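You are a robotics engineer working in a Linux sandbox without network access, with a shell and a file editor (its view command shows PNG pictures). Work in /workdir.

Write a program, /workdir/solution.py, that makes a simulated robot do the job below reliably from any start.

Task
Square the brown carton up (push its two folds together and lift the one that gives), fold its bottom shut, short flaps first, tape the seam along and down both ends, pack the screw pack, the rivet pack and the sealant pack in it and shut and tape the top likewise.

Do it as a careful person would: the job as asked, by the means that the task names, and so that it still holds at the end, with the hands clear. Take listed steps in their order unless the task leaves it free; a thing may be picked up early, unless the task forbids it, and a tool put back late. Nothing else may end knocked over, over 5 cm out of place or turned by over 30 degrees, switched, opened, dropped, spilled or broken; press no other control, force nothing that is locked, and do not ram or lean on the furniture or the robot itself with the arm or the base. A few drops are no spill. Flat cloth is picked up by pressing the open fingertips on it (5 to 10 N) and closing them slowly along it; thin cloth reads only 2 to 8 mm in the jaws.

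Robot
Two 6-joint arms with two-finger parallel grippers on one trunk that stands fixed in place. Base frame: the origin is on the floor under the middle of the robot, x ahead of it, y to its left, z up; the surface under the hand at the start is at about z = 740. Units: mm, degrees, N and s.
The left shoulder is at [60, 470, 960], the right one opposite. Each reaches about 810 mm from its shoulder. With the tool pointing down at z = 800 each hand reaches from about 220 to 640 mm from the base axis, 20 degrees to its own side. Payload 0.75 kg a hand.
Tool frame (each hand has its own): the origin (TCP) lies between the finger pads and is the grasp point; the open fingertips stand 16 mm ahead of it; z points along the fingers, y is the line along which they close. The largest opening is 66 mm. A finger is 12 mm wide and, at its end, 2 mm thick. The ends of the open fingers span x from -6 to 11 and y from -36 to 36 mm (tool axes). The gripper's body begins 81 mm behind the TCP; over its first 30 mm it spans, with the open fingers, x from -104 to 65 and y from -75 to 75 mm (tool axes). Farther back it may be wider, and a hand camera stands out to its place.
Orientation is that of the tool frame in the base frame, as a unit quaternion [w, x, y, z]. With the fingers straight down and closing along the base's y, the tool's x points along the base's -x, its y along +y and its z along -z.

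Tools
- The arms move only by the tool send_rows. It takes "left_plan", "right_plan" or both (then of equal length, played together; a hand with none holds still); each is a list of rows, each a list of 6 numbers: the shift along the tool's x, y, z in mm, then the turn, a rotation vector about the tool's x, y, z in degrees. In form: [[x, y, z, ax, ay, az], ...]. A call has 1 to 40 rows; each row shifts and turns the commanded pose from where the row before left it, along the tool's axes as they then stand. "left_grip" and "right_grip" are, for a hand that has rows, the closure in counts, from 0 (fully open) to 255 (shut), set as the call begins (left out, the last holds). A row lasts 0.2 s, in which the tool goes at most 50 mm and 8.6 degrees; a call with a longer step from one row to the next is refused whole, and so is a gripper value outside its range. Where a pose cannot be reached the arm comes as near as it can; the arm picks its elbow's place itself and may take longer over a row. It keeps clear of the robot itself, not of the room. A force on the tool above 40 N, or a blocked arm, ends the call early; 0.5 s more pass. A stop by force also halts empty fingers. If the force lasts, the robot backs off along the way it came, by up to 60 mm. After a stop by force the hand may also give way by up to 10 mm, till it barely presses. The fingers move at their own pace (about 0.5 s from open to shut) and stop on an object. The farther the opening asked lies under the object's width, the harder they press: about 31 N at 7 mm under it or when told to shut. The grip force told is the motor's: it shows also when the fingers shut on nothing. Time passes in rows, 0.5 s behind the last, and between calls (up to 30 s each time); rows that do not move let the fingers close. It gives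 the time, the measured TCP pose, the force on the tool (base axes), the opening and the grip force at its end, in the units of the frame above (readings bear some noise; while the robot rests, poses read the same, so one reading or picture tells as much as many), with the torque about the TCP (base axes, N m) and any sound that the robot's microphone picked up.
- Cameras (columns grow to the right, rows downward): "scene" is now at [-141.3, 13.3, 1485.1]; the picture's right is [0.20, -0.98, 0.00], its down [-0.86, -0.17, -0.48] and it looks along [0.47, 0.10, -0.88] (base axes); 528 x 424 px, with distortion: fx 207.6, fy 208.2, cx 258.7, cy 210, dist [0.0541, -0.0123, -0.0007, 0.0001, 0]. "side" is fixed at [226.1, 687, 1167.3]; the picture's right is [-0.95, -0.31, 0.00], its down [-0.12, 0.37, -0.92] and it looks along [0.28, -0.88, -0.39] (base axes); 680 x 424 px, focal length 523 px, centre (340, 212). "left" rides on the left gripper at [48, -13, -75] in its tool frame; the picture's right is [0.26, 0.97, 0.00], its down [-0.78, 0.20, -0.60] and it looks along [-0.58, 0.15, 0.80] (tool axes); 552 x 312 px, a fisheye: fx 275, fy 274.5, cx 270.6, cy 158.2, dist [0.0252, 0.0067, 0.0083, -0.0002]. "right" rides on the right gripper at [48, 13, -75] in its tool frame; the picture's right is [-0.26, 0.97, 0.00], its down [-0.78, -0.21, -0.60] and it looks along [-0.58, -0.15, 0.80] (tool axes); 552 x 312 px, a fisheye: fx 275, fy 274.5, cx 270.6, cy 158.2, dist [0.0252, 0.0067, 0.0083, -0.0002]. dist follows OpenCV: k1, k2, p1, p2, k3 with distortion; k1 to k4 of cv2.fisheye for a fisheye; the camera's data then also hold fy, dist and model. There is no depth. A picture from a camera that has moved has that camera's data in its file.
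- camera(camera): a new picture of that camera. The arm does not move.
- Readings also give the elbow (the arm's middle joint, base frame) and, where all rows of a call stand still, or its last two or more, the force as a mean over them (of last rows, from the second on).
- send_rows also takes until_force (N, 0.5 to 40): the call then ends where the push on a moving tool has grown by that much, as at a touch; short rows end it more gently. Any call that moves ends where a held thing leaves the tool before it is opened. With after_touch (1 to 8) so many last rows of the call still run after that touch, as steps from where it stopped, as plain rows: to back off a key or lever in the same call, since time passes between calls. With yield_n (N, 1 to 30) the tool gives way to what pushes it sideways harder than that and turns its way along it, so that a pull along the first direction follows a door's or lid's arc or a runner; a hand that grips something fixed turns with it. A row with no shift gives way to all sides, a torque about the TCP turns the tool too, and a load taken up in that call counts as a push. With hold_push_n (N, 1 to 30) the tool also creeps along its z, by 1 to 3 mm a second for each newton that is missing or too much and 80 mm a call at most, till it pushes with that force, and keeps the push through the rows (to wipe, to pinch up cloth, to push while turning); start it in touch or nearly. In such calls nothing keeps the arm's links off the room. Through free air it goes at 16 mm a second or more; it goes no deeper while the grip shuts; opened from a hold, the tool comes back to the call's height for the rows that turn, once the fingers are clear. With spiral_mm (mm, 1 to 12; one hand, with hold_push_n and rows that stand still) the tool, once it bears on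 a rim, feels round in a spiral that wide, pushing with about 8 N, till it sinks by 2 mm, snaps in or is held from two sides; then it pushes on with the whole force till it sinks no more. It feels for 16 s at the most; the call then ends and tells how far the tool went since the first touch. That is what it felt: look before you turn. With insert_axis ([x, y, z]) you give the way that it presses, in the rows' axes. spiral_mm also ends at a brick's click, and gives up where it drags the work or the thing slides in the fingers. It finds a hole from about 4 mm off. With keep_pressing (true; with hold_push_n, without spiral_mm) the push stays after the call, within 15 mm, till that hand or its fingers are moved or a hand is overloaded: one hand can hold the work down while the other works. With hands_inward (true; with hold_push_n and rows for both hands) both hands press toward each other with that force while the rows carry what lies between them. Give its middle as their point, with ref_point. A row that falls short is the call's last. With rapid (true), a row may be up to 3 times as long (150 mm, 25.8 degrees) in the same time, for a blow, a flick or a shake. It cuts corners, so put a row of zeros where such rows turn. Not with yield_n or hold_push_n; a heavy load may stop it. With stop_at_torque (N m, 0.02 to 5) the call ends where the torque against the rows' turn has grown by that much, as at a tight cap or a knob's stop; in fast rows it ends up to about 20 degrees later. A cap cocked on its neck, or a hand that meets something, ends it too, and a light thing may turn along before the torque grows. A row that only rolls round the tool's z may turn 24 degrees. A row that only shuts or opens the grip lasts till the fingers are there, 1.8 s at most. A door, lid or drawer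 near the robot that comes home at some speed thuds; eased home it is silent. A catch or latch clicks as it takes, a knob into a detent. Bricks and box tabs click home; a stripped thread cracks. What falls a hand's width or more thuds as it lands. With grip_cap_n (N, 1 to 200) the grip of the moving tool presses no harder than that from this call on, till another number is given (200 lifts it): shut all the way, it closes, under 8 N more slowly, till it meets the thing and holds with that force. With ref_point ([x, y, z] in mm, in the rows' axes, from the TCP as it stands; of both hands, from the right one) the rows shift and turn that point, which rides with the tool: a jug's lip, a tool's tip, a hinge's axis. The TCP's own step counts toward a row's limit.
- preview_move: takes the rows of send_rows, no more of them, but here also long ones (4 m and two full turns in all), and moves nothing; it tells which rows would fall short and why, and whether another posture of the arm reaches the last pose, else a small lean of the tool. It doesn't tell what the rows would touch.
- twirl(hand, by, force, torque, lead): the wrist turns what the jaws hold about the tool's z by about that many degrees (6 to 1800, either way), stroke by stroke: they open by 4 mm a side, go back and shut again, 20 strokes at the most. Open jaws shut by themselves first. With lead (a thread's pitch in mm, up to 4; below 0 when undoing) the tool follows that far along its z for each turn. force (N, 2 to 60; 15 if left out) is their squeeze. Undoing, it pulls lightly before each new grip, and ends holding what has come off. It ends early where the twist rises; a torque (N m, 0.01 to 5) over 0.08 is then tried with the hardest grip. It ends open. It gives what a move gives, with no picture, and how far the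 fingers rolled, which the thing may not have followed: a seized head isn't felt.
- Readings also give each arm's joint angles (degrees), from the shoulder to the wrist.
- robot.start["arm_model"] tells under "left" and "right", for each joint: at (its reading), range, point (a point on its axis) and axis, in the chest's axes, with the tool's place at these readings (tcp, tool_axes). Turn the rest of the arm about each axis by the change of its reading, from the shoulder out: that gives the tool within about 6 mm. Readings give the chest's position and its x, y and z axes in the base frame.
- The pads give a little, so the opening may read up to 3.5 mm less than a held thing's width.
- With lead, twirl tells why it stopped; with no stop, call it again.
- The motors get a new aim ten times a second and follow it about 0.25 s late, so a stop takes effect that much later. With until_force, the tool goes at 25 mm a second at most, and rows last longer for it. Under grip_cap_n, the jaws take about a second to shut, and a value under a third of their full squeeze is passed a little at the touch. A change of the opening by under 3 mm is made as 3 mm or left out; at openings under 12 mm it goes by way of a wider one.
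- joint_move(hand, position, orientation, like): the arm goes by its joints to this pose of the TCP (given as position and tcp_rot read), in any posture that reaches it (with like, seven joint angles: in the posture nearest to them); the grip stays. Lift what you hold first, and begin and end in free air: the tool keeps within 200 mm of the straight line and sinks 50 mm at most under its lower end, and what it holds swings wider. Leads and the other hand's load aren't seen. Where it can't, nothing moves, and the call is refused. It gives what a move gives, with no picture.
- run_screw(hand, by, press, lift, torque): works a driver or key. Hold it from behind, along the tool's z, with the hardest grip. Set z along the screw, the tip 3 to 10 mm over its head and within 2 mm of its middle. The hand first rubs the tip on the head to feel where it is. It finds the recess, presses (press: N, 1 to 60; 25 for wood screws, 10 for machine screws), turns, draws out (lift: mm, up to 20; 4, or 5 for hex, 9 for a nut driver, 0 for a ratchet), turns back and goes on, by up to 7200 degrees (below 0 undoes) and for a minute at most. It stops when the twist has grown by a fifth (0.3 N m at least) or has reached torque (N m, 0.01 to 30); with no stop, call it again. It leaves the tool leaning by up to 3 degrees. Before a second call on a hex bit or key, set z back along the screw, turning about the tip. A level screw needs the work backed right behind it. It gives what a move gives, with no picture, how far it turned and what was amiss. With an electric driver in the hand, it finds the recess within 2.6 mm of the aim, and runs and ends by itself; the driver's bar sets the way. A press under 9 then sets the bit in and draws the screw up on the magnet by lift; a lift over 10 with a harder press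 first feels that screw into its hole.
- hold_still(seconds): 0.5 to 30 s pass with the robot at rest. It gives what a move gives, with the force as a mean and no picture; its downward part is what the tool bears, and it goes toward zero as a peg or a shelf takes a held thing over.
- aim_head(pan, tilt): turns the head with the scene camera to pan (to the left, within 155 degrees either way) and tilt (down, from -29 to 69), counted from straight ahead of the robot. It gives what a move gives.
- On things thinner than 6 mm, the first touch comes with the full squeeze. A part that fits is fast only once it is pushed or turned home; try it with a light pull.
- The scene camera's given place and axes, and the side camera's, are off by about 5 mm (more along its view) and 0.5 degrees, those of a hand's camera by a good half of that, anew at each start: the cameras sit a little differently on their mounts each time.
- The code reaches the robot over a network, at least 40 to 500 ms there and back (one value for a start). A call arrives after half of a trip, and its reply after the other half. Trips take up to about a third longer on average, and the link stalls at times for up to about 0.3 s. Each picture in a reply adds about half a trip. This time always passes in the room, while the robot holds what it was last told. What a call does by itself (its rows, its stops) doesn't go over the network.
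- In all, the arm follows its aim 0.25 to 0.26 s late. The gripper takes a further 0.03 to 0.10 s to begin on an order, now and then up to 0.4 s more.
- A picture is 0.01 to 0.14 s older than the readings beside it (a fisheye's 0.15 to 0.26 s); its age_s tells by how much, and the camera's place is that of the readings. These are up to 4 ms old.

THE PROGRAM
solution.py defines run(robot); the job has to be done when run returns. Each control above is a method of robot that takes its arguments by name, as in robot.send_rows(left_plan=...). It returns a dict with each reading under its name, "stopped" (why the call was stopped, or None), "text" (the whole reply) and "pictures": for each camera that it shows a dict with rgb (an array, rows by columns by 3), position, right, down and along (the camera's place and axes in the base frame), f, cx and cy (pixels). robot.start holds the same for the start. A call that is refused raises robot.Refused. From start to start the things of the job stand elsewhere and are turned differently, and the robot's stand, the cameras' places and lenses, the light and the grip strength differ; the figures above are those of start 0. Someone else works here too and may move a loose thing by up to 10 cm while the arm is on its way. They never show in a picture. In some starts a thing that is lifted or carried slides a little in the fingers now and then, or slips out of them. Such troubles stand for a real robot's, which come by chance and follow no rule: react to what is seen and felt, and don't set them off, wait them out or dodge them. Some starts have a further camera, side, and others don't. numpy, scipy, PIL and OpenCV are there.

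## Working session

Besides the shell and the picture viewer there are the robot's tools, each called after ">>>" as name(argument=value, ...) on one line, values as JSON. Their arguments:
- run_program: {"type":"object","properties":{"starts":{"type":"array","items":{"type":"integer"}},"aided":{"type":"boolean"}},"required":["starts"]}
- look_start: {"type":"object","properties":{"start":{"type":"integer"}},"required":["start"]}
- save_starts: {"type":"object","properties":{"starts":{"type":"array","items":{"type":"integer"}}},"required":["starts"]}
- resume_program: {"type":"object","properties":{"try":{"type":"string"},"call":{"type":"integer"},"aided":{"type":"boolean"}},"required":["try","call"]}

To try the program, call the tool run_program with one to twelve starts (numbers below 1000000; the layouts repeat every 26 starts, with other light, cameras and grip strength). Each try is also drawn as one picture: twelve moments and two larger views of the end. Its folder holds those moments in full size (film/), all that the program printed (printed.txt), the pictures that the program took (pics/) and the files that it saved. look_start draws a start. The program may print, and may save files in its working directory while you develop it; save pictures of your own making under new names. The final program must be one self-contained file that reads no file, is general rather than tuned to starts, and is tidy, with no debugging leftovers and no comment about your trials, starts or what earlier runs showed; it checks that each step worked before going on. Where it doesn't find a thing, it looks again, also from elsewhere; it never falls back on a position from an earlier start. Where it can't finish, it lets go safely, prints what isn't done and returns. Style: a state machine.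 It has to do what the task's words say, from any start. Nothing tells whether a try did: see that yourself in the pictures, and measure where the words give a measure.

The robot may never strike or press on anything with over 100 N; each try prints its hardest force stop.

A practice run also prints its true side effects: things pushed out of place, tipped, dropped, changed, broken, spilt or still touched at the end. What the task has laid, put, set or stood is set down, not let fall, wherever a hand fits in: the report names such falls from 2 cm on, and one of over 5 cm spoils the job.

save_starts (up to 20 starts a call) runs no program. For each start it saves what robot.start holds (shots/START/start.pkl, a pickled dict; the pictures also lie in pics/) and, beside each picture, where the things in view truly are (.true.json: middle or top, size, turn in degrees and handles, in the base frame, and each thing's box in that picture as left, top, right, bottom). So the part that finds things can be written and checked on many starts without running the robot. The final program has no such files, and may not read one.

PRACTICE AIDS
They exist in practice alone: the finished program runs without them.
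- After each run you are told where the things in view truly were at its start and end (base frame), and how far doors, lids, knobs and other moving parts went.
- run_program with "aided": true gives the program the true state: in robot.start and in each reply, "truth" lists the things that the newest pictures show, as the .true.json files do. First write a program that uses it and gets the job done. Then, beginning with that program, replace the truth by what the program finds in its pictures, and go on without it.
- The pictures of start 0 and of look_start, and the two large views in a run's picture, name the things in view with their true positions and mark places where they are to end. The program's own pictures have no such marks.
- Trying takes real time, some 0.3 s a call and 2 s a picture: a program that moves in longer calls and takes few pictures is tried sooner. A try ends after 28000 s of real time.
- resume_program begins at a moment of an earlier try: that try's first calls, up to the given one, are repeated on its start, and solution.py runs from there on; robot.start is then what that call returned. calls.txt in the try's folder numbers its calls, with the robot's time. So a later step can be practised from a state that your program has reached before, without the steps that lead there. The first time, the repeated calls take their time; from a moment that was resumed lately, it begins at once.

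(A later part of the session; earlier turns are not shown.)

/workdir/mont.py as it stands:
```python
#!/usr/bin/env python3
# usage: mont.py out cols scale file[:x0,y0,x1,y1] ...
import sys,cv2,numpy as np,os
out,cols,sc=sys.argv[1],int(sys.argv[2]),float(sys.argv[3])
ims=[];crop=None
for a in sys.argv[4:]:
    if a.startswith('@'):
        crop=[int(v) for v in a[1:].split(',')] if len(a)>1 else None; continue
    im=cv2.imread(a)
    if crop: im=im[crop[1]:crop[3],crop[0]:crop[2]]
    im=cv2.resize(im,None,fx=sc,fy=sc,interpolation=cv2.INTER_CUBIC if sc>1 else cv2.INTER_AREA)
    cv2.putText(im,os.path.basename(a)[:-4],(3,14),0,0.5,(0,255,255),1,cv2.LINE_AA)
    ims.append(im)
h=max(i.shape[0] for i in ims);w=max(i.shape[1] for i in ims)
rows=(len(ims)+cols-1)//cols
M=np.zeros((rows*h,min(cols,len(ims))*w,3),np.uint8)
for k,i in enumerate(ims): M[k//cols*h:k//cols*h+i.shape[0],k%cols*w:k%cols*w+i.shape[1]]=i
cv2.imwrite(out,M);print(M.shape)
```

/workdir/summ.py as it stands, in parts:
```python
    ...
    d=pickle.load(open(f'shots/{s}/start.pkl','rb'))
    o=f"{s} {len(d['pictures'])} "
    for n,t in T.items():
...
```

View /workdir/v/a.png

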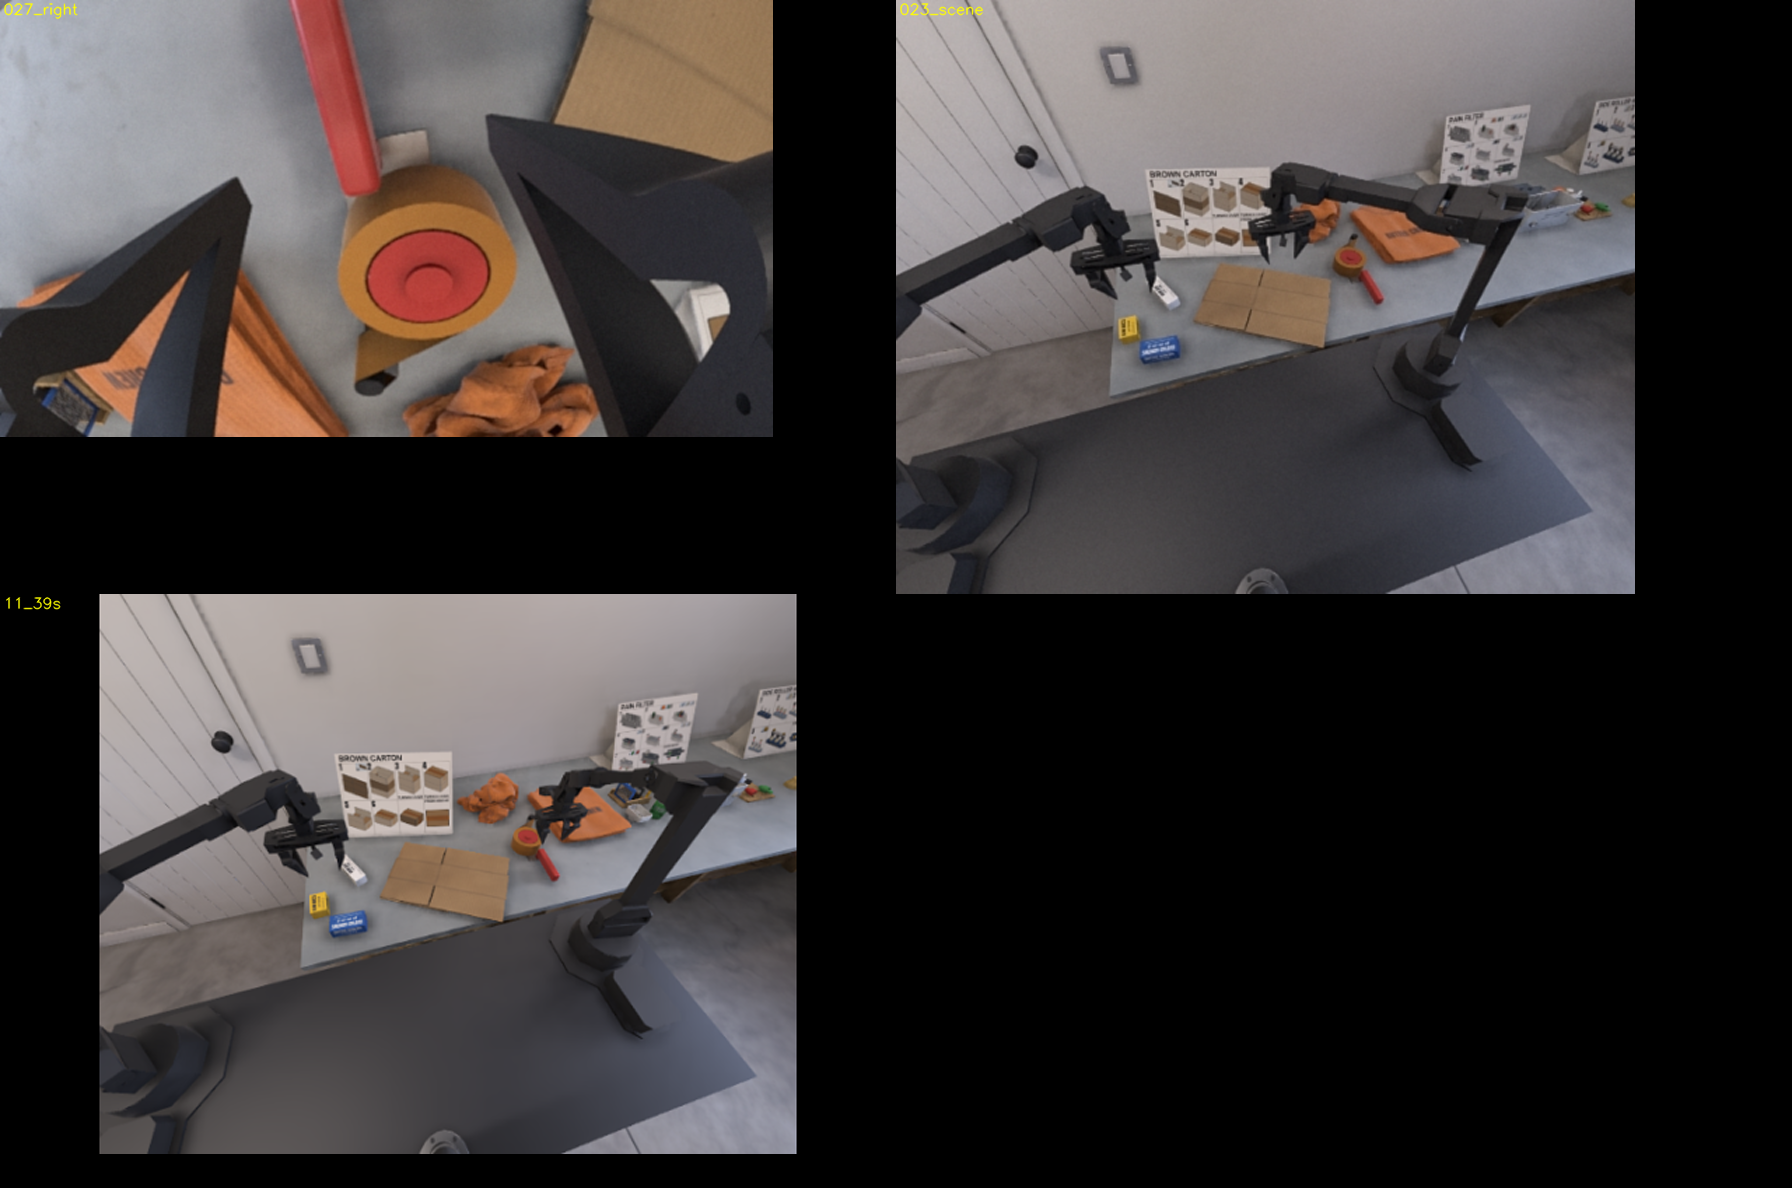

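```bash
cd /workdir; mkdir -p src exp; cat > src/base.py <<'E'
import numpy as np
import cv2
from scipy.spatial.transform import Rotation

X, Y, Z = np.eye(3)
HANDS = ("left", "right")


def vec(*a):
    return np.array(a, float)


def unit(v):
    v = np.asarray(v, float)
    return v / np.linalg.norm(v)


def turn(axis, degrees):
    return Rotation.from_rotvec(unit(axis) * np.radians(degrees)).as_matrix()


def rotvec(R):
    return np.degrees(Rotation.from_matrix(R).as_rotvec())


def from_rotvec(w):
    return Rotation.from_rotvec(np.radians(w)).as_matrix()


def wrap(a, period=360.0):
    return (a + period / 2) % period - period / 2


def sind(a):
    return np.sin(np.radians(a))


def cosd(a):
    return np.cos(np.radians(a))


def heading(v):
    return np.degrees(np.arctan2(v[1], v[0]))


def axes(z, x=None, y=None):
    """Orientation with the given z axis and its x (or y) axis as near as can be to the one given."""
    z = unit(z)
    y = unit(np.cross(z, x)) if y is None else unit(np.asarray(y) - z * (z @ np.asarray(y)))
    return np.column_stack([np.cross(y, z), y, z])


class Pose:
    def __init__(self, p=(0, 0, 0), R=None):
        self.p = np.array(p, float)
        self.R = np.eye(3) if R is None else np.array(R, float)

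    def __matmul__(self, other):
        if isinstance(other, Pose):
            return Pose(self.p + self.R @ other.p, self.R @ other.R)
        return np.asarray(other, float) @ self.R.T + self.p

    def __add__(self, shift):
        return Pose(self.p + shift, self.R)

    def inv(self):
        return Pose(-self.R.T @ self.p, self.R.T)

    def toward(self, other, share):
        return Pose(self.p + share * (other.p - self.p), self.R @ from_rotvec(share * rotvec(self.R.T @ other.R)))

    def about(self, point, axis, degrees):
        T = turn(axis, degrees)
        return Pose(point + T @ (self.p - point), T @ self.R)

    def back(self, mm):
        return Pose(self.p - mm * self.R[:, 2], self.R)


# ---------------------------------------------------------------- arm geometry

UPPER_ARM, UPPER_BEND, FOREARM, WRIST_TO_TCP = 305.9, 11.31, 300.0, 199.8
JOINT_LOW = vec(-175, -104, 2, -175, -105, -175)
JOINT_HIGH = vec(175, 70, 178, 175, 126, 175)
SHOULDER = {"left": vec(60, 470, 960), "right": vec(60, -470, 960)}
MIRROR = {"left": vec(-1, 1, 1, -1, 1, -1), "right": np.ones(6)}


def arm_points(hand, q):
    """Elbow, wrist and tool pose for six joint angles."""
    q = q * MIRROR[hand]
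    R = turn(Z, q[0]) @ turn(Y, q[1])
    elbow = SHOULDER[hand] + R @ turn(Y, UPPER_BEND) @ Z * UPPER_ARM
    R = R @ turn(Y, q[2])
    wrist = elbow + R[:, 2] * FOREARM
    R = R @ turn(Z, q[3]) @ turn(Y, q[4]) @ turn(Z, q[5])
    return elbow, wrist, Pose(wrist + R[:, 2] * WRIST_TO_TCP, R)


def postures(hand, pose):
    """Both wrist postures that put the tool at a pose; none if it is out of reach."""
    w = pose.p - pose.R[:, 2] * WRIST_TO_TCP - SHOULDER[hand]
    d = np.linalg.norm(w)
    if not 40 < d < UPPER_ARM + FOREARM:
        return []
    q1 = heading(w)
    at_shoulder = np.degrees(np.arccos((UPPER_ARM ** 2 + d * d - FOREARM ** 2) / (2 * UPPER_ARM * d)))
    at_elbow = np.degrees(np.arccos((d * d - UPPER_ARM ** 2 - FOREARM ** 2) / (2 * UPPER_ARM * FOREARM)))
    q2 = np.degrees(np.arctan2(np.hypot(w[0], w[1]), w[2])) - at_shoulder - UPPER_BEND
    q3 = at_elbow + UPPER_BEND
    M = (turn(Z, q1) @ turn(Y, q2 + q3)).T @ pose.R
    q5 = np.degrees(np.arccos(np.clip(M[2, 2], -1, 1)))
    q4, q6 = heading(M[:, 2]), heading((-M[2, 0], M[2, 1]))
    return [vec(q1, q2, q3, q4, q5, q6) * MIRROR[hand],
            vec(q1, q2, q3, wrap(q4 + 180), -q5, wrap(q6 + 180)) * MIRROR[hand]]


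# ---------------------------------------------------------------- cameras

class View:
    """A picture with the camera that took it."""

    def __init__(self, picture):
        self.rgb = np.asarray(picture["rgb"], np.uint8)
        R = np.column_stack([picture["right"], picture["down"], picture["along"]])
        self.pose = Pose(picture["position"], Rotation.from_matrix(R).as_matrix())
        self.focal = vec(picture["f"], picture.get("fy", picture["f"]))
        self.centre = vec(picture["cx"], picture["cy"])
        self.fisheye = picture.get("model") == "fisheye"
        self.dist = np.array(list(picture.get("dist", [])) + [0.0] * 5)[:5]

    def project(self, points):
        c = (np.asarray(points, float) - self.pose.p) @ self.pose.R
        k = self.dist
        if self.fisheye:
            r = np.maximum(np.hypot(c[..., 0], c[..., 1]), 1e-9)
            t = np.arctan2(r, c[..., 2])
            s = t * (1 + k[0] * t ** 2 + k[1] * t ** 4 + k[2] * t ** 6 + k[3] * t ** 8) / r
            return c[..., :2] * s[..., None] * self.focal + self.centre
        depth = np.maximum(c[..., 2], 1e-3)
        x, y = c[..., 0] / depth, c[..., 1] / depth
        r2 = np.minimum(x * x + y * y, 4.0)
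        s = 1 + k[0] * r2 + k[1] * r2 ** 2 + k[4] * r2 ** 3
        u = x * s + 2 * k[2] * x * y + k[3] * (r2 + 2 * x * x)
        v = y * s + k[2] * (r2 + 2 * y * y) + 2 * k[3] * x * y
        return np.stack([u, v], -1) * self.focal + self.centre

    def rays(self, pixels):
        pixels = np.asarray(pixels, float)
        K = np.array([[self.focal[0], 0, self.centre[0]], [0, self.focal[1], self.centre[1]], [0, 0, 1]])
        flat = pixels.reshape(-1, 1, 2)
        n = cv2.fisheye.undistortPoints(flat, K, self.dist[:4]) if self.fisheye else cv2.undistortPoints(flat, K, self.dist)
        d = np.concatenate([n.reshape(-1, 2), np.ones((len(flat), 1))], 1) @ self.pose.R.T
        return (d / np.linalg.norm(d, axis=1, keepdims=True)).reshape(pixels.shape[:-1] + (3,))

    def at_height(self, pixels, z):
        d = self.rays(pixels)
        return self.pose.p + d * ((z - self.pose.p[2]) / d[..., 2])[..., None]
E
cat > exp/lib.py <<'E'
import sys; sys.path.insert(0,'/workdir/src')
from base import *
import json, pickle, os
np.set_printoptions(precision=1,suppress=True,linewidth=200)
def log(*a):
    with open('log.txt','a') as f: print(*a,file=f)
class Bot:
    def __init__(s,robot):
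        s.robot=robot; s.n=0; s.read(robot.start); s.cmd={h:s.at[h] for h in HANDS}; s.truth={}; s.note(robot.start); s.hist={}
    def resume(s,run,call):
        H=pickle.load(open(f'/workdir/runs/{run}/hist.pkl','rb')); s.hist={k:v for k,v in H.items() if k<=call}
        s.cmd={h:Pose(*H[call][h]) for h in HANDS}; s.n=call
    def tick(s):
        s.n+=1; s.hist[s.n]={h:(s.cmd[h].p,s.cmd[h].R) for h in HANDS}; pickle.dump(s.hist,open('hist.pkl','wb'))
    def note(s,r):
        s.seen={t['name'].replace('brown carton ',''):t for t in (r.get('truth') or [])} if not isinstance(r.get('truth'),dict) else {t['name'].replace('brown carton ',''):t for t in r['truth']['things']}
        s.truth.update(s.seen)
    def read(s,r):
        s.r=r
        s.at={h:Pose(r[h+'_position'],Rotation.from_quat(np.roll(r[h+'_tcp_rot'],-1)).as_matrix()) for h in HANDS}
        s.q={h:np.delete(np.array(r[h+'_joint angles'],float),2) for h in HANDS}
        s.F={h:np.array(r[h+'_contact_force']) for h in HANDS}
        s.w={h:r[h+'_gripper_width'] for h in HANDS}
    def go(s,left=None,right=None,v=30,w=8,lg=None,rg=None,wait=0,tag='',**kw):
        P={h:(p if isinstance(p,list) else [p]) for h,p in (('left',left),('right',right)) if p is not None}
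        for h,g in (('left',lg),('right',rg)):
            if g is not None:
                kw[h+'_grip']=g
                if h not in P: P[h]=[s.cmd[h]]
        n=max(len(p) for p in P.values())
        P={h:[s.cmd[h]]+p+[p[-1]]*(n-len(p)) for h,p in P.items()}
        D={h:[] for h in P}
        for i in range(n):
            k=max(1,int(np.ceil(max(max(np.linalg.norm(p[i+1].p-p[i].p)/v,np.linalg.norm(rotvec(p[i].R.T@p[i+1].R))/w) for p in P.values()))))
            for h,p in P.items(): D[h]+=[p[i].toward(p[i+1],(j+1)/k) for j in range(k)]
        for h in D:
            D[h]+=[D[h][-1]]*wait
            q=s.q[h]
            for j,p in enumerate(D[h]):
                c=postures(h,p)
                if not c: log('  !!',h,'unreachable row',j,p.p); break
                c=[q+wrap(a-q) for a in c]; q2=min(c,key=lambda a:np.abs(a-q).sum())
                if (q2<JOINT_LOW).any() or (q2>JOINT_HIGH).any() or np.abs(q2-q).max()>35: log('  !!',h,'limit/jump row',j,q,q2); break
                q=q2
        N=len(next(iter(D.values())))
        for a in range(0,N,40):
            plan={}
            for h in D:
                rows=[];c=s.cmd[h]
                for p in D[h][a:a+40]:
                    d=c.inv()@p; rows.append([float(x) for x in (*d.p,*rotvec(d.R))]); c=p
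                plan[h+'_plan']=rows; s.cmd[h]=c
            r=s.robot.send_rows(**plan,**kw); s.read(r)
            o=f"#{s.n+1} {tag} t={r['clock']}"
            for h in D: o+=f" {h[0].upper()}{s.at[h].p.round()} e{s.at[h].p-s.cmd[h].p} a{np.linalg.norm(rotvec(s.at[h].R.T@s.cmd[h].R)):.1f} F{s.F[h].round()} w{s.w[h]}"
            ex=[l for l in r['text'].split('\n') if not l.startswith(('clock','left_','right_','chest','head','left joints','right joints'))]
            log(o.replace('. ',' ').replace('.]',']'),*ex)
            if r['stopped'] or 'hold_push_n' in kw or 'yield_n' in kw:
                for h in D: s.cmd[h]=s.at[h]
            s.tick()
            if r['stopped']: break
        return r
    def jump(s,h,p,like=None):
        kw={} if like is None else {'like':[float(x) for x in np.insert(like,2,0)]}
        r=s.robot.joint_move(hand=h,position=[float(x) for x in p.p],orientation=[float(x) for x in np.roll(Rotation.from_matrix(p.R).as_quat(),1)],**kw)
        s.read(r); s.cmd[h]=p; s.tick(); log(f'#{s.n} jump',h,s.at[h].p,s.q[h],r['stopped']); return r
    def head(s,pan,tilt):
        s.read(s.robot.aim_head(pan=pan,tilt=tilt)); s.tick()
    def still(s,t):
        s.read(s.robot.hold_still(seconds=t)); s.tick()
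    def pic(s,*cams,tag=''):
        seen={}
        for c in cams:
            r=s.robot.camera(camera=c); s.note(r); seen.update(s.seen); s.tick(); p=r['pictures'][c]
            cv2.imwrite(f'p{s.n:03d}_{c}{tag}.png',np.asarray(p['rgb'])[:,:,::-1])
            pickle.dump(dict(pic=p,truth=s.seen,at={h:(s.at[h].p,s.at[h].R) for h in HANDS},q=s.q,w=s.w),open(f'p{s.n:03d}_{c}{tag}.pkl','wb'))
        s.seen=seen
        return View(p)
    def tell(s):
        o=f'   truth@{s.n}:'
        for n,t in sorted(s.seen.items()):
            if 'now' in t: o+=f" {''.join(w[0] for w in n.split()) if 'back' not in n else 'K'+''.join(w[0] for w in n.split()[1:])}={t['now']:.0f}"
            elif n in('brown carton','red tape gun'): o+=f" [{n.split()[-1]} {[int(x) for x in t['centre']]} y{t['yaw']} t{t['tilt']}]"
        log(o)
def down(yaw=0): return turn(Z,yaw)@axes(-Z,-X)
def cam_pose(hand,eye,target,up):
    """tool pose that puts the hand camera at eye looking at target; up = direction of picture's up"""
    sg=1 if hand=='left' else -1
    C=Pose((48,-13*sg,-75),Rotation.from_matrix(np.column_stack([(0.26*sg,0.97,0),(-0.78,0.2*sg,-0.6),(-0.58,0.15*sg,0.8)])).as_matrix())
    return Pose(eye,axes(np.array(target,float)-eye,y=-np.array(up,float)))@C.inv()
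E
cat > solution.py <<'E'
import sys; sys.path.insert(0,'/workdir/exp')
from lib import *
def run(robot):
    b=Bot(robot)
    for i in range(8): b.go(right=b.cmd['right']+Z*2)
    for i in range(8): b.go(right=b.cmd['right']+Z*-2)
    nose=vec(610,-565,770)
    b.go(right=cam_pose('right',vec(600,-565,960),nose,-X)); b.pic('right')
    b.go(right=cam_pose('right',vec(605,-565,915),nose,-X)); b.pic('right')
    b.go(right=Pose((560,-560,950),down(0)))
    b.go(right=Pose((590,-610,900),down(70)))
    b.go(right=Pose((590,-620,810),down(70))); b.pic('right')
    b.go(right=Pose((590,-610,950),down(70)))
    b.go(right=Pose((600,-510,950),down(-80)))
    b.go(right=Pose((600,-490,800),down(-80))); b.pic('right')
    b.go(right=Pose((600,-510,950),down(-80)))
    b.go(right=cam_pose('right',vec(475,-540,1050),vec(475,-540,770),-Y)); b.pic('right')
    b.go(right=Pose((400,-510,1050),down(0)))
    b.go(left=cam_pose('left',vec(520,-20,1000),vec(740,-40,880),-Z)); b.pic('left')
    log(b.truth)
E
```

```text
(no output)
```

>>> run_program(starts=[0], aided=true)

```text
start 0: the program ran to its end; ended at 50 s after 34 calls; force stops 0; side effects: none; picture: runs/004_start0/film.png
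truly, at the start (base frame, mm): brown carton middle [480.0, -120.0, 742.0], turned -119.0 degrees; screw pack middle [335.0, 146.0, 760.0], turned -3.0 degrees; brown carton inside top [441.0, -99.0, 828.0], turned -119.0 degrees; rivet pack middle [428.0, 231.0, 758.0], turned -87.0 degrees; sealant pack middle [552.0, 128.0, 757.0], turned -63.0 degrees; brown carton back bottom flap middle [316.0, -225.0, 752.0], turned to 0.0 degrees (shut 90.0, open 0.0); brown carton back wall middle [399.0, -270.0, 752.0], turned to 178.0 degrees (shut 90.0, open 0.0); brown carton right bottom flap middle [303.0, -257.0, 745.0], turned to -0.0 degrees (shut 90.0, open 0.0); brown carton front bottom flap middle [398.0, -76.0, 742.0], turned to 0.0 degrees (shut 90.0, open 0.0); brown carton back top flap middle [481.0, -315.0, 752.0], turned to 0.0 degrees (shut 90.0, open 0.0); brown carton left bottom flap middle [418.0, -47.0, 749.0], turned to 0.0 degrees (shut 90.0, open 0.0); brown carton left wall middle [497.0, -90.0, 749.0], turned to 2.0 degrees (shut 90.0, open 0.0); brown carton front top flap middle [562.0, -165.0, 742.0], turned to 0.0 degrees (shut 90.0, open 0.0); brown carton left top flap middle [576.0, -133.0, 749.0], turned to 0.0 degrees (shut 90.0, open 0.0); red tape gun middle [475.0, -533.0, 769.0], turned -4.0 degrees
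truly, at the end (base frame, mm): brown carton middle [480.0, -120.0, 742.0], turned -119.0 degrees; screw pack middle [335.0, 146.0, 760.0], turned -3.0 degrees; brown carton inside top [441.0, -99.0, 828.0], turned -119.0 degrees; rivet pack middle [428.0, 231.0, 758.0], turned -87.0 degrees; sealant pack middle [552.0, 128.0, 757.0], turned -63.0 degrees; red tape gun middle [475.0, -533.0, 769.0], turned -4.0 degrees; brown carton left bottom flap middle [418.0, -47.0, 749.0], turned to 0.0 degrees (shut 90.0, open 0.0); brown carton left wall middle [497.0, -90.0, 749.0], turned to 2.0 degrees (shut 90.0, open 0.0); brown carton front bottom flap middle [398.0, -76.0, 742.0], turned to 0.0 degrees (shut 90.0, open 0.0); brown carton back top flap middle [481.0, -315.0, 752.0], turned to 0.0 degrees (shut 90.0, open 0.0); brown carton left top flap middle [576.0, -133.0, 749.0], turned to 0.0 degrees (shut 90.0, open 0.0); brown carton back wall middle [399.0, -270.0, 752.0], turned to 178.0 degrees (shut 90.0, open 0.0); brown carton front top flap middle [562.0, -165.0, 742.0], turned to 0.0 degrees (shut 90.0, open 0.0); orange crew t-shirt middle [783.0, -503.0, 784.0], its own corners (two of the hem, then the upper outer ends) [[877.0, -495.0, 743.0], [773.0, -522.0, 742.0], [864.0, -374.0, 752.0], [852.0, -562.0, 741.0]], the middle of its top edge [673.0, -471.0, 744.0], 12% lying open; carton leaflet middle [791.0, -91.0, 873.0], turned -102.0 degrees; brown carton right bottom flap middle [303.0, -257.0, 745.0], turned to -0.0 degrees (shut 90.0, open 0.0)
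truly, parts that move: brown carton back bottom flap turns from 90 (shut) to 0 (open) degrees: 0 at the start, 0 to 0 on the way, 0 at the end; brown carton back wall turns from 90 (shut) to 0 (open) degrees: 178 at the start, 178 to 178 on the way, 178 at the end; brown carton right bottom flap turns from 90 (shut) to 0 (open) degrees: -0 at the start, -0 to -0 on the way, -0 at the end; brown carton front bottom flap turns from 90 (shut) to 0 (open) degrees: 0 at the start, 0 to 0 on the way, 0 at the end; brown carton back top flap turns from 90 (shut) to 0 (open) degrees: 0 at the start, 0 to 0 on the way, 0 at the end; brown carton left bottom flap turns from 90 (shut) to 0 (open) degrees: 0 at the start, 0 to 0 on the way, 0 at the end; brown carton left wall turns from 90 (shut) to 0 (open) degrees: 2 at the start, 2 to 2 on the way, 2 at the end; brown carton front top flap turns from 90 (shut) to 0 (open) degrees: 0 at the start, 0 to 0 on the way, 0 at the end
```

```bash
cd /workdir/runs/004_start0; cut -c1-150 log.txt | head -32; ../../mont.py ../../v/a.png 2 1.45 p0*.png
```

```text
#1  t=0.9 R[ 363 -206 1004] e[-1  -0.8 -1.8] a0.4 F[-3 -2 -2] w65.9
#2  t=2.0 R[ 362 -206 1005] e[-1.3 -1.1 -2.3] a0.5 F[-5 -3 -3] w65.9
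#3  t=3.1 R[ 362 -206 1006] e[-1.6 -1.2 -3.3] a0.6 F[-2 -2 -3] w65.9
#4  t=4.3 R[ 362 -206 1008] e[-1.8 -1.3 -3.9] a0.8 F[-2 -3 -3] w65.9
#5  t=5.5 R[ 362 -206 1010] e[-1.4 -1.2 -3.8] a0.8 F[-3 -1 -1] w65.9
#6  t=6.5 R[ 362 -206 1012] e[-1.5 -0.8 -3.6] a0.6 F[-3 -3 -3] w65.9
#7  t=7.7 R[ 363 -205 1014] e[-1  -0.6 -3.3] a0.6 F[-3 -2 -3] w65.9
#8  t=8.7 R[ 362 -206 1015] e[-1.2 -0.9 -4.8] a0.8 F[-3 -1 -3] w65.9
#9  t=9.9 R[ 363 -205 1015] e[-0.7 -0.4 -2.6] a0.5 F[-0  0 -0] w65.9
#10  t=11.0 R[ 364 -204 1015] e[ 0.3  0.3 -0.4] a0.3 F[2 2 1] w65.9
#11  t=12.1 R[ 365 -203 1015] e[1.4 1.3 1.5] a0.2 F[3 2 2] w65.9
#12  t=13.1 R[ 365 -203 1014] e[1.2 1.4 2.5] a0.3 F[3 2 2] w65.9
#13  t=14.2 R[ 365 -204 1012] e[1  1.2 2.2] a0.3 F[2 2 2] w65.9
#14  t=15.3 R[ 365 -204 1010] e[1  0.8 2.5] a0.3 F[2 1 2] w65.9
#15  t=16.4 R[ 365 -204 1008] e[1  0.9 2.7] a0.3 F[2 2 2] w65.9
#16  t=17.5 R[ 364 -204 1006] e[0.9 0.8 2.5] a0.3 F[2 3 3] w65.9
  !! right unreachable row 13 [ 570.2 -520.3  886.7]
#17  t=21.3 R[ 574 -505  885] e[-26   60   14.8] a10.5 F[-15   1  -6] w65.9 right hand out of reach, approached as far as the arm can: row 14 (row 14:
  !! right unreachable row 0 [ 601.4 -565.3  847.5]
#19  t=23.0 R[ 580 -506  887] e[-23.2  59.6  61.9] a13.7 F[-28   2  -5] w65.9 right hand out of reach, approached as far as the arm can: row 1 (row 1:
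  !! right unreachable row 0 [ 594.4 -564.3  850. ]
#21  t=25.6 R[ 507 -498  993] e[-53.3  62.2  43.4] a6.2 F[ 7 -0  0] w65.9
#22  t=28.4 R[ 534 -544  949] e[-55.5  65.8  48.6] a6.3 F[-7  2 -2] w65.9
#23  t=30.1 R[ 549 -556  864] e[-40.6  63.8  53.8] a7.0 F[2 0 3] w65.9
#25  t=32.6 R[ 531 -550  985] e[-59.1  60.1  35.4] a5.3 F[-0 -1 -2] w65.9
#26  t=37.3 R[ 544 -451 1000] e[-56.5  59.3  49.8] a6.2 F[-8 -0 -2] w65.9
#27  t=39.4 R[ 565 -430  856] e[-34.7  59.6  55.8] a6.9 F[1 0 2] w65.9
#29  t=42.1 R[ 544 -446  989] e[-56   63.8  38.7] a5.2 F[ 0  1 -2] w65.9
  !! right limit/jump row 10 [ -0.6  15.7  92.7 -18.3  54.8 164.7] [  0.4  14.7  94.6 -21.9  54.3 175.4]
#30  t=45.0 R[ 493 -462  997] e[18.1 83.2 36.4] a95.7 F[6 1 1] w65.9 right hand out of reach, approached as far as the arm can: row 10 (row 10: joint 
  !! right limit/jump row 0 [  9.3   2.8 103.1 -22.1  55.7 174.8] [  5.6  15.5  94.5 -35.   79.  278.5]
#32  t=46.6 R[ 492 -462  996] e[ 92.1  47.9 -53.8] a156.8 F[ 3 -0 -0] w65.9 right hand out of reach, approached as far as the arm can: row 1 (row 1: j
(1356, 1600, 3)
```

View /workdir/v/a.png

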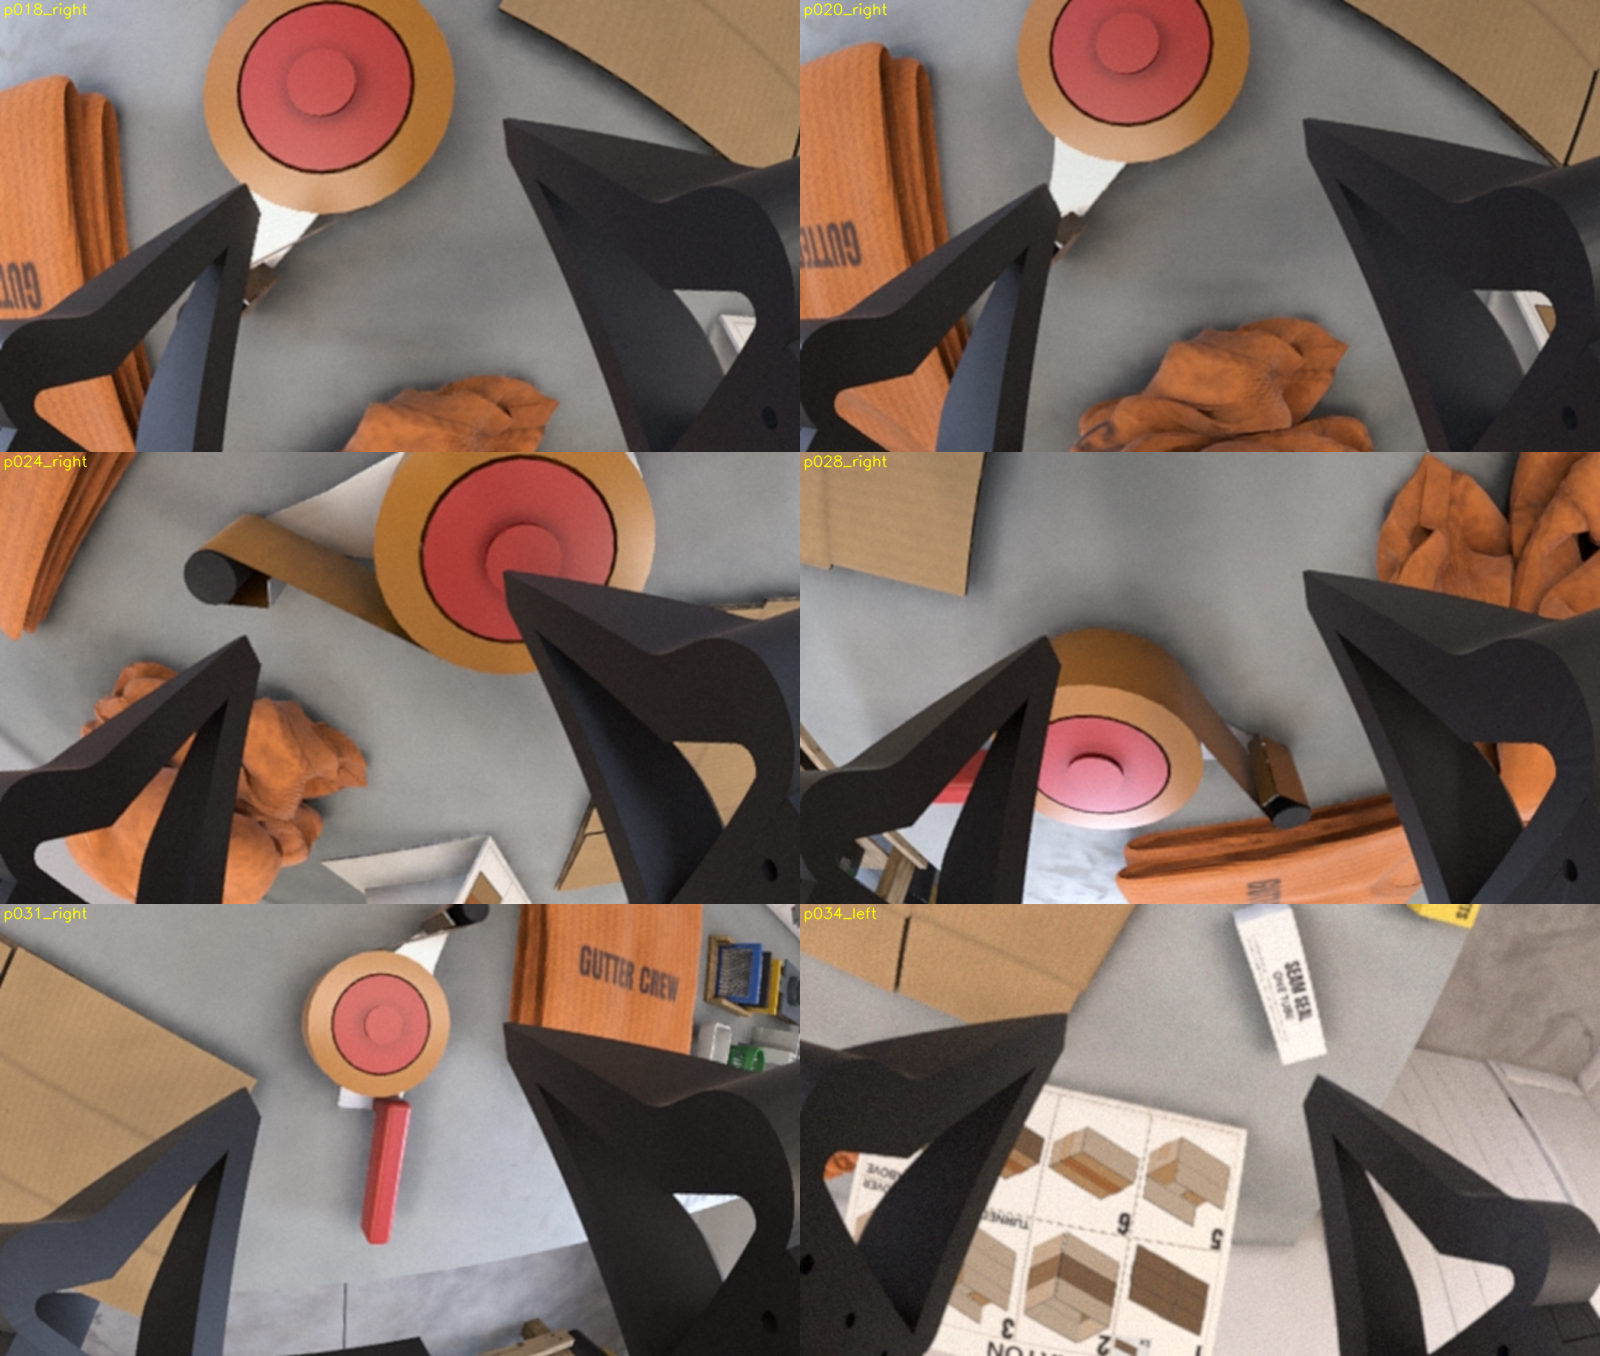

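```bash
cd /workdir; python3 - <<'E'
s=open('exp/lib.py').read()
s=s.replace("if r['stopped'] or 'hold_push_n'","if r['stopped'] or 'out of reach' in r['text'] or 'hold_push_n'")
open('exp/lib.py','w').write(s)
E
cat > solution.py <<'E'
import sys; sys.path.insert(0,'/workdir/exp')
from lib import *
def run(robot):
    b=Bot(robot)
    b.head(-20,52)
    C=Pose((413,-271,740),turn(Z,-85))
    def tip(x,z,tilt,y=0):
        d=vec(sind(tilt),0,-cosd(tilt))
        return (C@Pose((x,y,z),axes(d,x=-Z-np.sign(tilt)*X))).back(16)
    b.go(left=tip(-150,120,45),right=tip(320,120,-40),lg=60,rg=60)
    b.go(left=tip(-140,25,45),right=tip(310,25,-40))
    b.go(left=tip(-140,-15,45),until_force=8,tag='L touch')
    b.go(right=tip(310,-15,-40),until_force=8,tag='R touch')
    zl=(b.at['left']@vec(0,0,16))[2]-740; zr=(b.at['right']@vec(0,0,16))[2]-740; log(zl,zr)
    b.go(left=tip(-125,zl+2,45),right=tip(300,zr+2,-40),v=5)
    b.pic('side','left','right'); b.tell()
    b.go(right=tip(270,zr+2,-40),v=5)
    b.pic('side','right'); b.tell()
    def arc(a,r=145): return tip(120+r*cosd(a),zr+2+r*sind(a),-min(40+a*0.4,70))
    b.go(right=[arc(a) for a in range(5,46,5)],v=10)
    b.pic('side'); b.tell()
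    b.go(right=[arc(a) for a in range(50,91,5)],v=10)
    b.pic('side','scene'); b.tell()
    b.go(right=[arc(a) for a in range(85,29,-5)],v=15)
    b.pic('side'); b.tell()
    b.still(5)
    b.pic('side'); b.tell()
E
```

```text
(no output)
```

>>> run_program(starts=[9], aided=true)

```text
start 9: the program ran to its end; ended at 32 s after 21 calls; force stops 1, the hardest at 40 N; side effects: none; picture: runs/005_start9/film.png
truly, at the start (base frame, mm): brown carton middle [413.0, -271.0, 742.0], turned -85.0 degrees; screw pack middle [304.0, -30.0, 760.0], turned 162.0 degrees; brown carton inside top [369.0, -275.0, 828.0], turned -85.0 degrees; rivet pack middle [426.0, 76.0, 758.0], turned -80.0 degrees; sealant pack middle [516.0, -46.0, 757.0], turned -14.0 degrees; brown carton back bottom flap middle [334.0, -448.0, 752.0], turned to 0.0 degrees (shut 90.0, open 0.0); brown carton back wall middle [427.0, -441.0, 752.0], turned to 178.0 degrees (shut 90.0, open 0.0); brown carton front bottom flap middle [320.0, -279.0, 742.0], turned to 0.0 degrees (shut 90.0, open 0.0); brown carton left bottom flap middle [321.0, -244.0, 749.0], turned to 0.0 degrees (shut 90.0, open 0.0); brown carton left wall middle [410.0, -236.0, 749.0], turned to 2.0 degrees (shut 90.0, open 0.0); brown carton right bottom flap middle [340.0, -483.0, 745.0], turned to -0.0 degrees (shut 90.0, open 0.0); brown carton back top flap middle [521.0, -433.0, 752.0], turned to 0.0 degrees (shut 90.0, open 0.0); brown carton front top flap middle [507.0, -264.0, 742.0], turned to 0.0 degrees (shut 90.0, open 0.0); brown carton left top flap middle [500.0, -229.0, 749.0], turned to 0.0 degrees (shut 90.0, open 0.0); red tape gun middle [409.0, -651.0, 769.0], turned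 -1.0 degrees
truly, at the end (base frame, mm): brown carton middle [413.0, -271.0, 742.0], turned -85.0 degrees; screw pack middle [304.0, -30.0, 760.0], turned 162.0 degrees; brown carton inside top [369.0, -275.0, 828.0], turned -85.0 degrees; rivet pack middle [426.0, 76.0, 758.0], turned -80.0 degrees; sealant pack middle [516.0, -46.0, 757.0], turned -14.0 degrees; brown carton left wall middle [410.0, -236.0, 749.0], turned to 2.0 degrees (shut 90.0, open 0.0); brown carton left top flap middle [500.0, -229.0, 749.0], turned to 0.0 degrees (shut 90.0, open 0.0); brown carton right wall middle [430.0, -476.0, 745.0], turned to 2.0 degrees (shut 90.0, open 0.0); brown carton left bottom flap middle [321.0, -244.0, 749.0], turned to 0.0 degrees (shut 90.0, open 0.0); brown carton back wall middle [427.0, -441.0, 752.0], turned to 178.0 degrees (shut 90.0, open 0.0); brown carton right bottom flap middle [340.0, -483.0, 745.0], turned to -0.0 degrees (shut 90.0, open 0.0); red tape gun middle [410.0, -656.0, 769.0], turned -3.0 degrees; brown carton front top flap middle [507.0, -264.0, 742.0], turned to 0.0 degrees (shut 90.0, open 0.0); brown carton right top flap middle [520.0, -468.0, 745.0], turned to -0.0 degrees (shut 90.0, open 0.0); brown carton back bottom flap middle [334.0, -448.0, 752.0], turned to 0.0 degrees (shut 90.0, open 0.0); brown carton front bottom flap middle [320.0, -279.0, 742.0], turned to 0.0 degrees (shut 90.0, open 0.0)
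truly, parts that move: brown carton back bottom flap turns from 90 (shut) to 0 (open) degrees: 0 at the start, 0 to 0 on the way, 0 at the end; brown carton back wall turns from 90 (shut) to 0 (open) degrees: 178 at the start, 178 to 178 on the way, 178 at the end; brown carton front bottom flap turns from 90 (shut) to 0 (open) degrees: 0 at the start, 0 to 0 on the way, 0 at the end; brown carton left bottom flap turns from 90 (shut) to 0 (open) degrees: 0 at the start, 0 to 0 on the way, 0 at the end; brown carton left wall turns from 90 (shut) to 0 (open) degrees: 2 at the start, 2 to 2 on the way, 2 at the end; brown carton right bottom flap turns from 90 (shut) to 0 (open) degrees: -0 at the start, -0 to -0 on the way, -0 at the end; brown carton back top flap turns from 90 (shut) to 0 (open) degrees: 0 at the start, 0 to 0 on the way, 0 at the end; brown carton front top flap turns from 90 (shut) to 0 (open) degrees: 0 at the start, 0 to 0 on the way, 0 at the end
```

```bash
cd /workdir; cat > last.sh <<'E'
#!/bin/bash
# show the log of the newest run and make a montage of its pictures: last.sh cols scale [glob]
cd $(ls -d /workdir/runs/*/ | sort | tail -1); pwd; cut -c1-${W:-230} log.txt; grep -A12 Traceback printed.txt
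[ -n "$1" ] && /workdir/mont.py /workdir/v/a.png $1 $2 $4 ${3:-p[0-9]*.png}
E
chmod +x last.sh; ./last.sh 3 0.8
```

```text
/workdir/runs/005_start9
#2  t=4.5 L[ 396 -109  873] e[-3.4  1.2  1.3] a0.4 F[-4  6  1] w50.0 R[ 442 -594  872] e[ 0.5  5.8 -0.4] a0.8 F[-5  3  0] w50.0
#3  t=6.3 L[ 400 -118  779] e[0.7 2.6 2.5] a0.4 F[ 2 -4 -2] w50.0 R[ 447 -588  809] e[ 6.1  1.6 31.9] a2.0 F[-0 -1  2] w50.4 stops so far: 1, the hardest at 40 N stopped in row 4 (right hand): the force on the tool passed its limi
#4 L touch t=8.0 L[ 400 -117  766] e[-0.2  3.5 30.1] a0.7 F[ 2 -2 -2] w50.0 stops so far: 1, the hardest at 40 N stopped in row 2 (left hand): the force on the tool changed by as much as was asked; the commanded pose now lies on t
#5 R touch t=9.3 R[ 447 -589  809] e[ 6.2  1.5 72 ] a2.1 F[-0 -1  2] w50.0 stops so far: 1, the hardest at 40 N stopped in row 1 (right hand): the force on the tool changed by as much as was asked; the commanded pose now lies on t
15.17232469150872 57.31292959167865
#6  t=10.8 L[ 403 -134  772] e[2  1.3 3.5] a0.3 F[-6  8  3] w50.0 R[ 440 -582  807] e[-0.4 -1.5 -4.4] a0.3 F[ 5 -4 -4] w50.0 stops so far: 1, the hardest at 40 N
   truth@9: Kbf=0 Ktf=0 Kw=178 [carton [413, -271, 742] y-85.0 t0] fbf=0 ftf=0 lbf=0 ltf=0 lw=2 [gun [410, -656, 769] y-3.0 t0] rbf=-0
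#10  t=13.3 R[ 437 -553  808] e[-0.4 -2.8 -3.6] a0.3 F[ 5 -4 -4] w50.0 stops so far: 1, the hardest at 40 N
   truth@12: Kbf=0 Ktf=0 Kw=178 [carton [413, -271, 742] y-85.0 t0] fbf=0 ftf=0 lbf=0 ltf=0 lw=2 [gun [410, -656, 769] y-3.0 t0] rbf=-0 rtf=-0 rw=2
#13  t=18.1 R[ 434 -510  906] e[ 0.2 -3.3 -4.2] a0.5 F[ 4 -3 -2] w50.0 stops so far: 1, the hardest at 40 N
   truth@14: Kbf=0 Ktf=0 Kw=178 [carton [413, -271, 742] y-85.0 t0] fbf=0 ftf=0 lbf=0 ltf=0 lw=2 rbf=-0 rtf=-0 rw=2
#15  t=22.7 R[ 426 -409  946] e[ 0.7 -3.7 -3.9] a0.5 F[ 5 -3 -2] w50.0 stops so far: 1, the hardest at 40 N
   truth@17: Kbf=0 Ktf=0 Kw=178 [carton [413, -271, 742] y-85.0 t0] fbf=0 ftf=0 lbf=0 ltf=0 lw=2 rbf=-0 rtf=-0 rw=2
#18  t=26.2 R[ 434 -525  885] e[-1.7  3.3  3.2] a0.3 F[-4  2  1] w50.0 stops so far: 1, the hardest at 40 N
   truth@19: Kbf=0 Kw=178 [carton [413, -271, 742] y-85.0 t0] fbf=0 ftf=0 lbf=0 ltf=0 lw=2 [gun [410, -656, 769] y-3.0 t0] rbf=-0 rtf=-0 rw=2
   truth@21: Kbf=0 Kw=178 [carton [413, -271, 742] y-85.0 t0] fbf=0 ftf=0 lbf=0 ltf=0 lw=2 [gun [410, -656, 769] y-3.0 t0] rbf=-0 rtf=-0 rw=2
(1356, 1632, 3)
```

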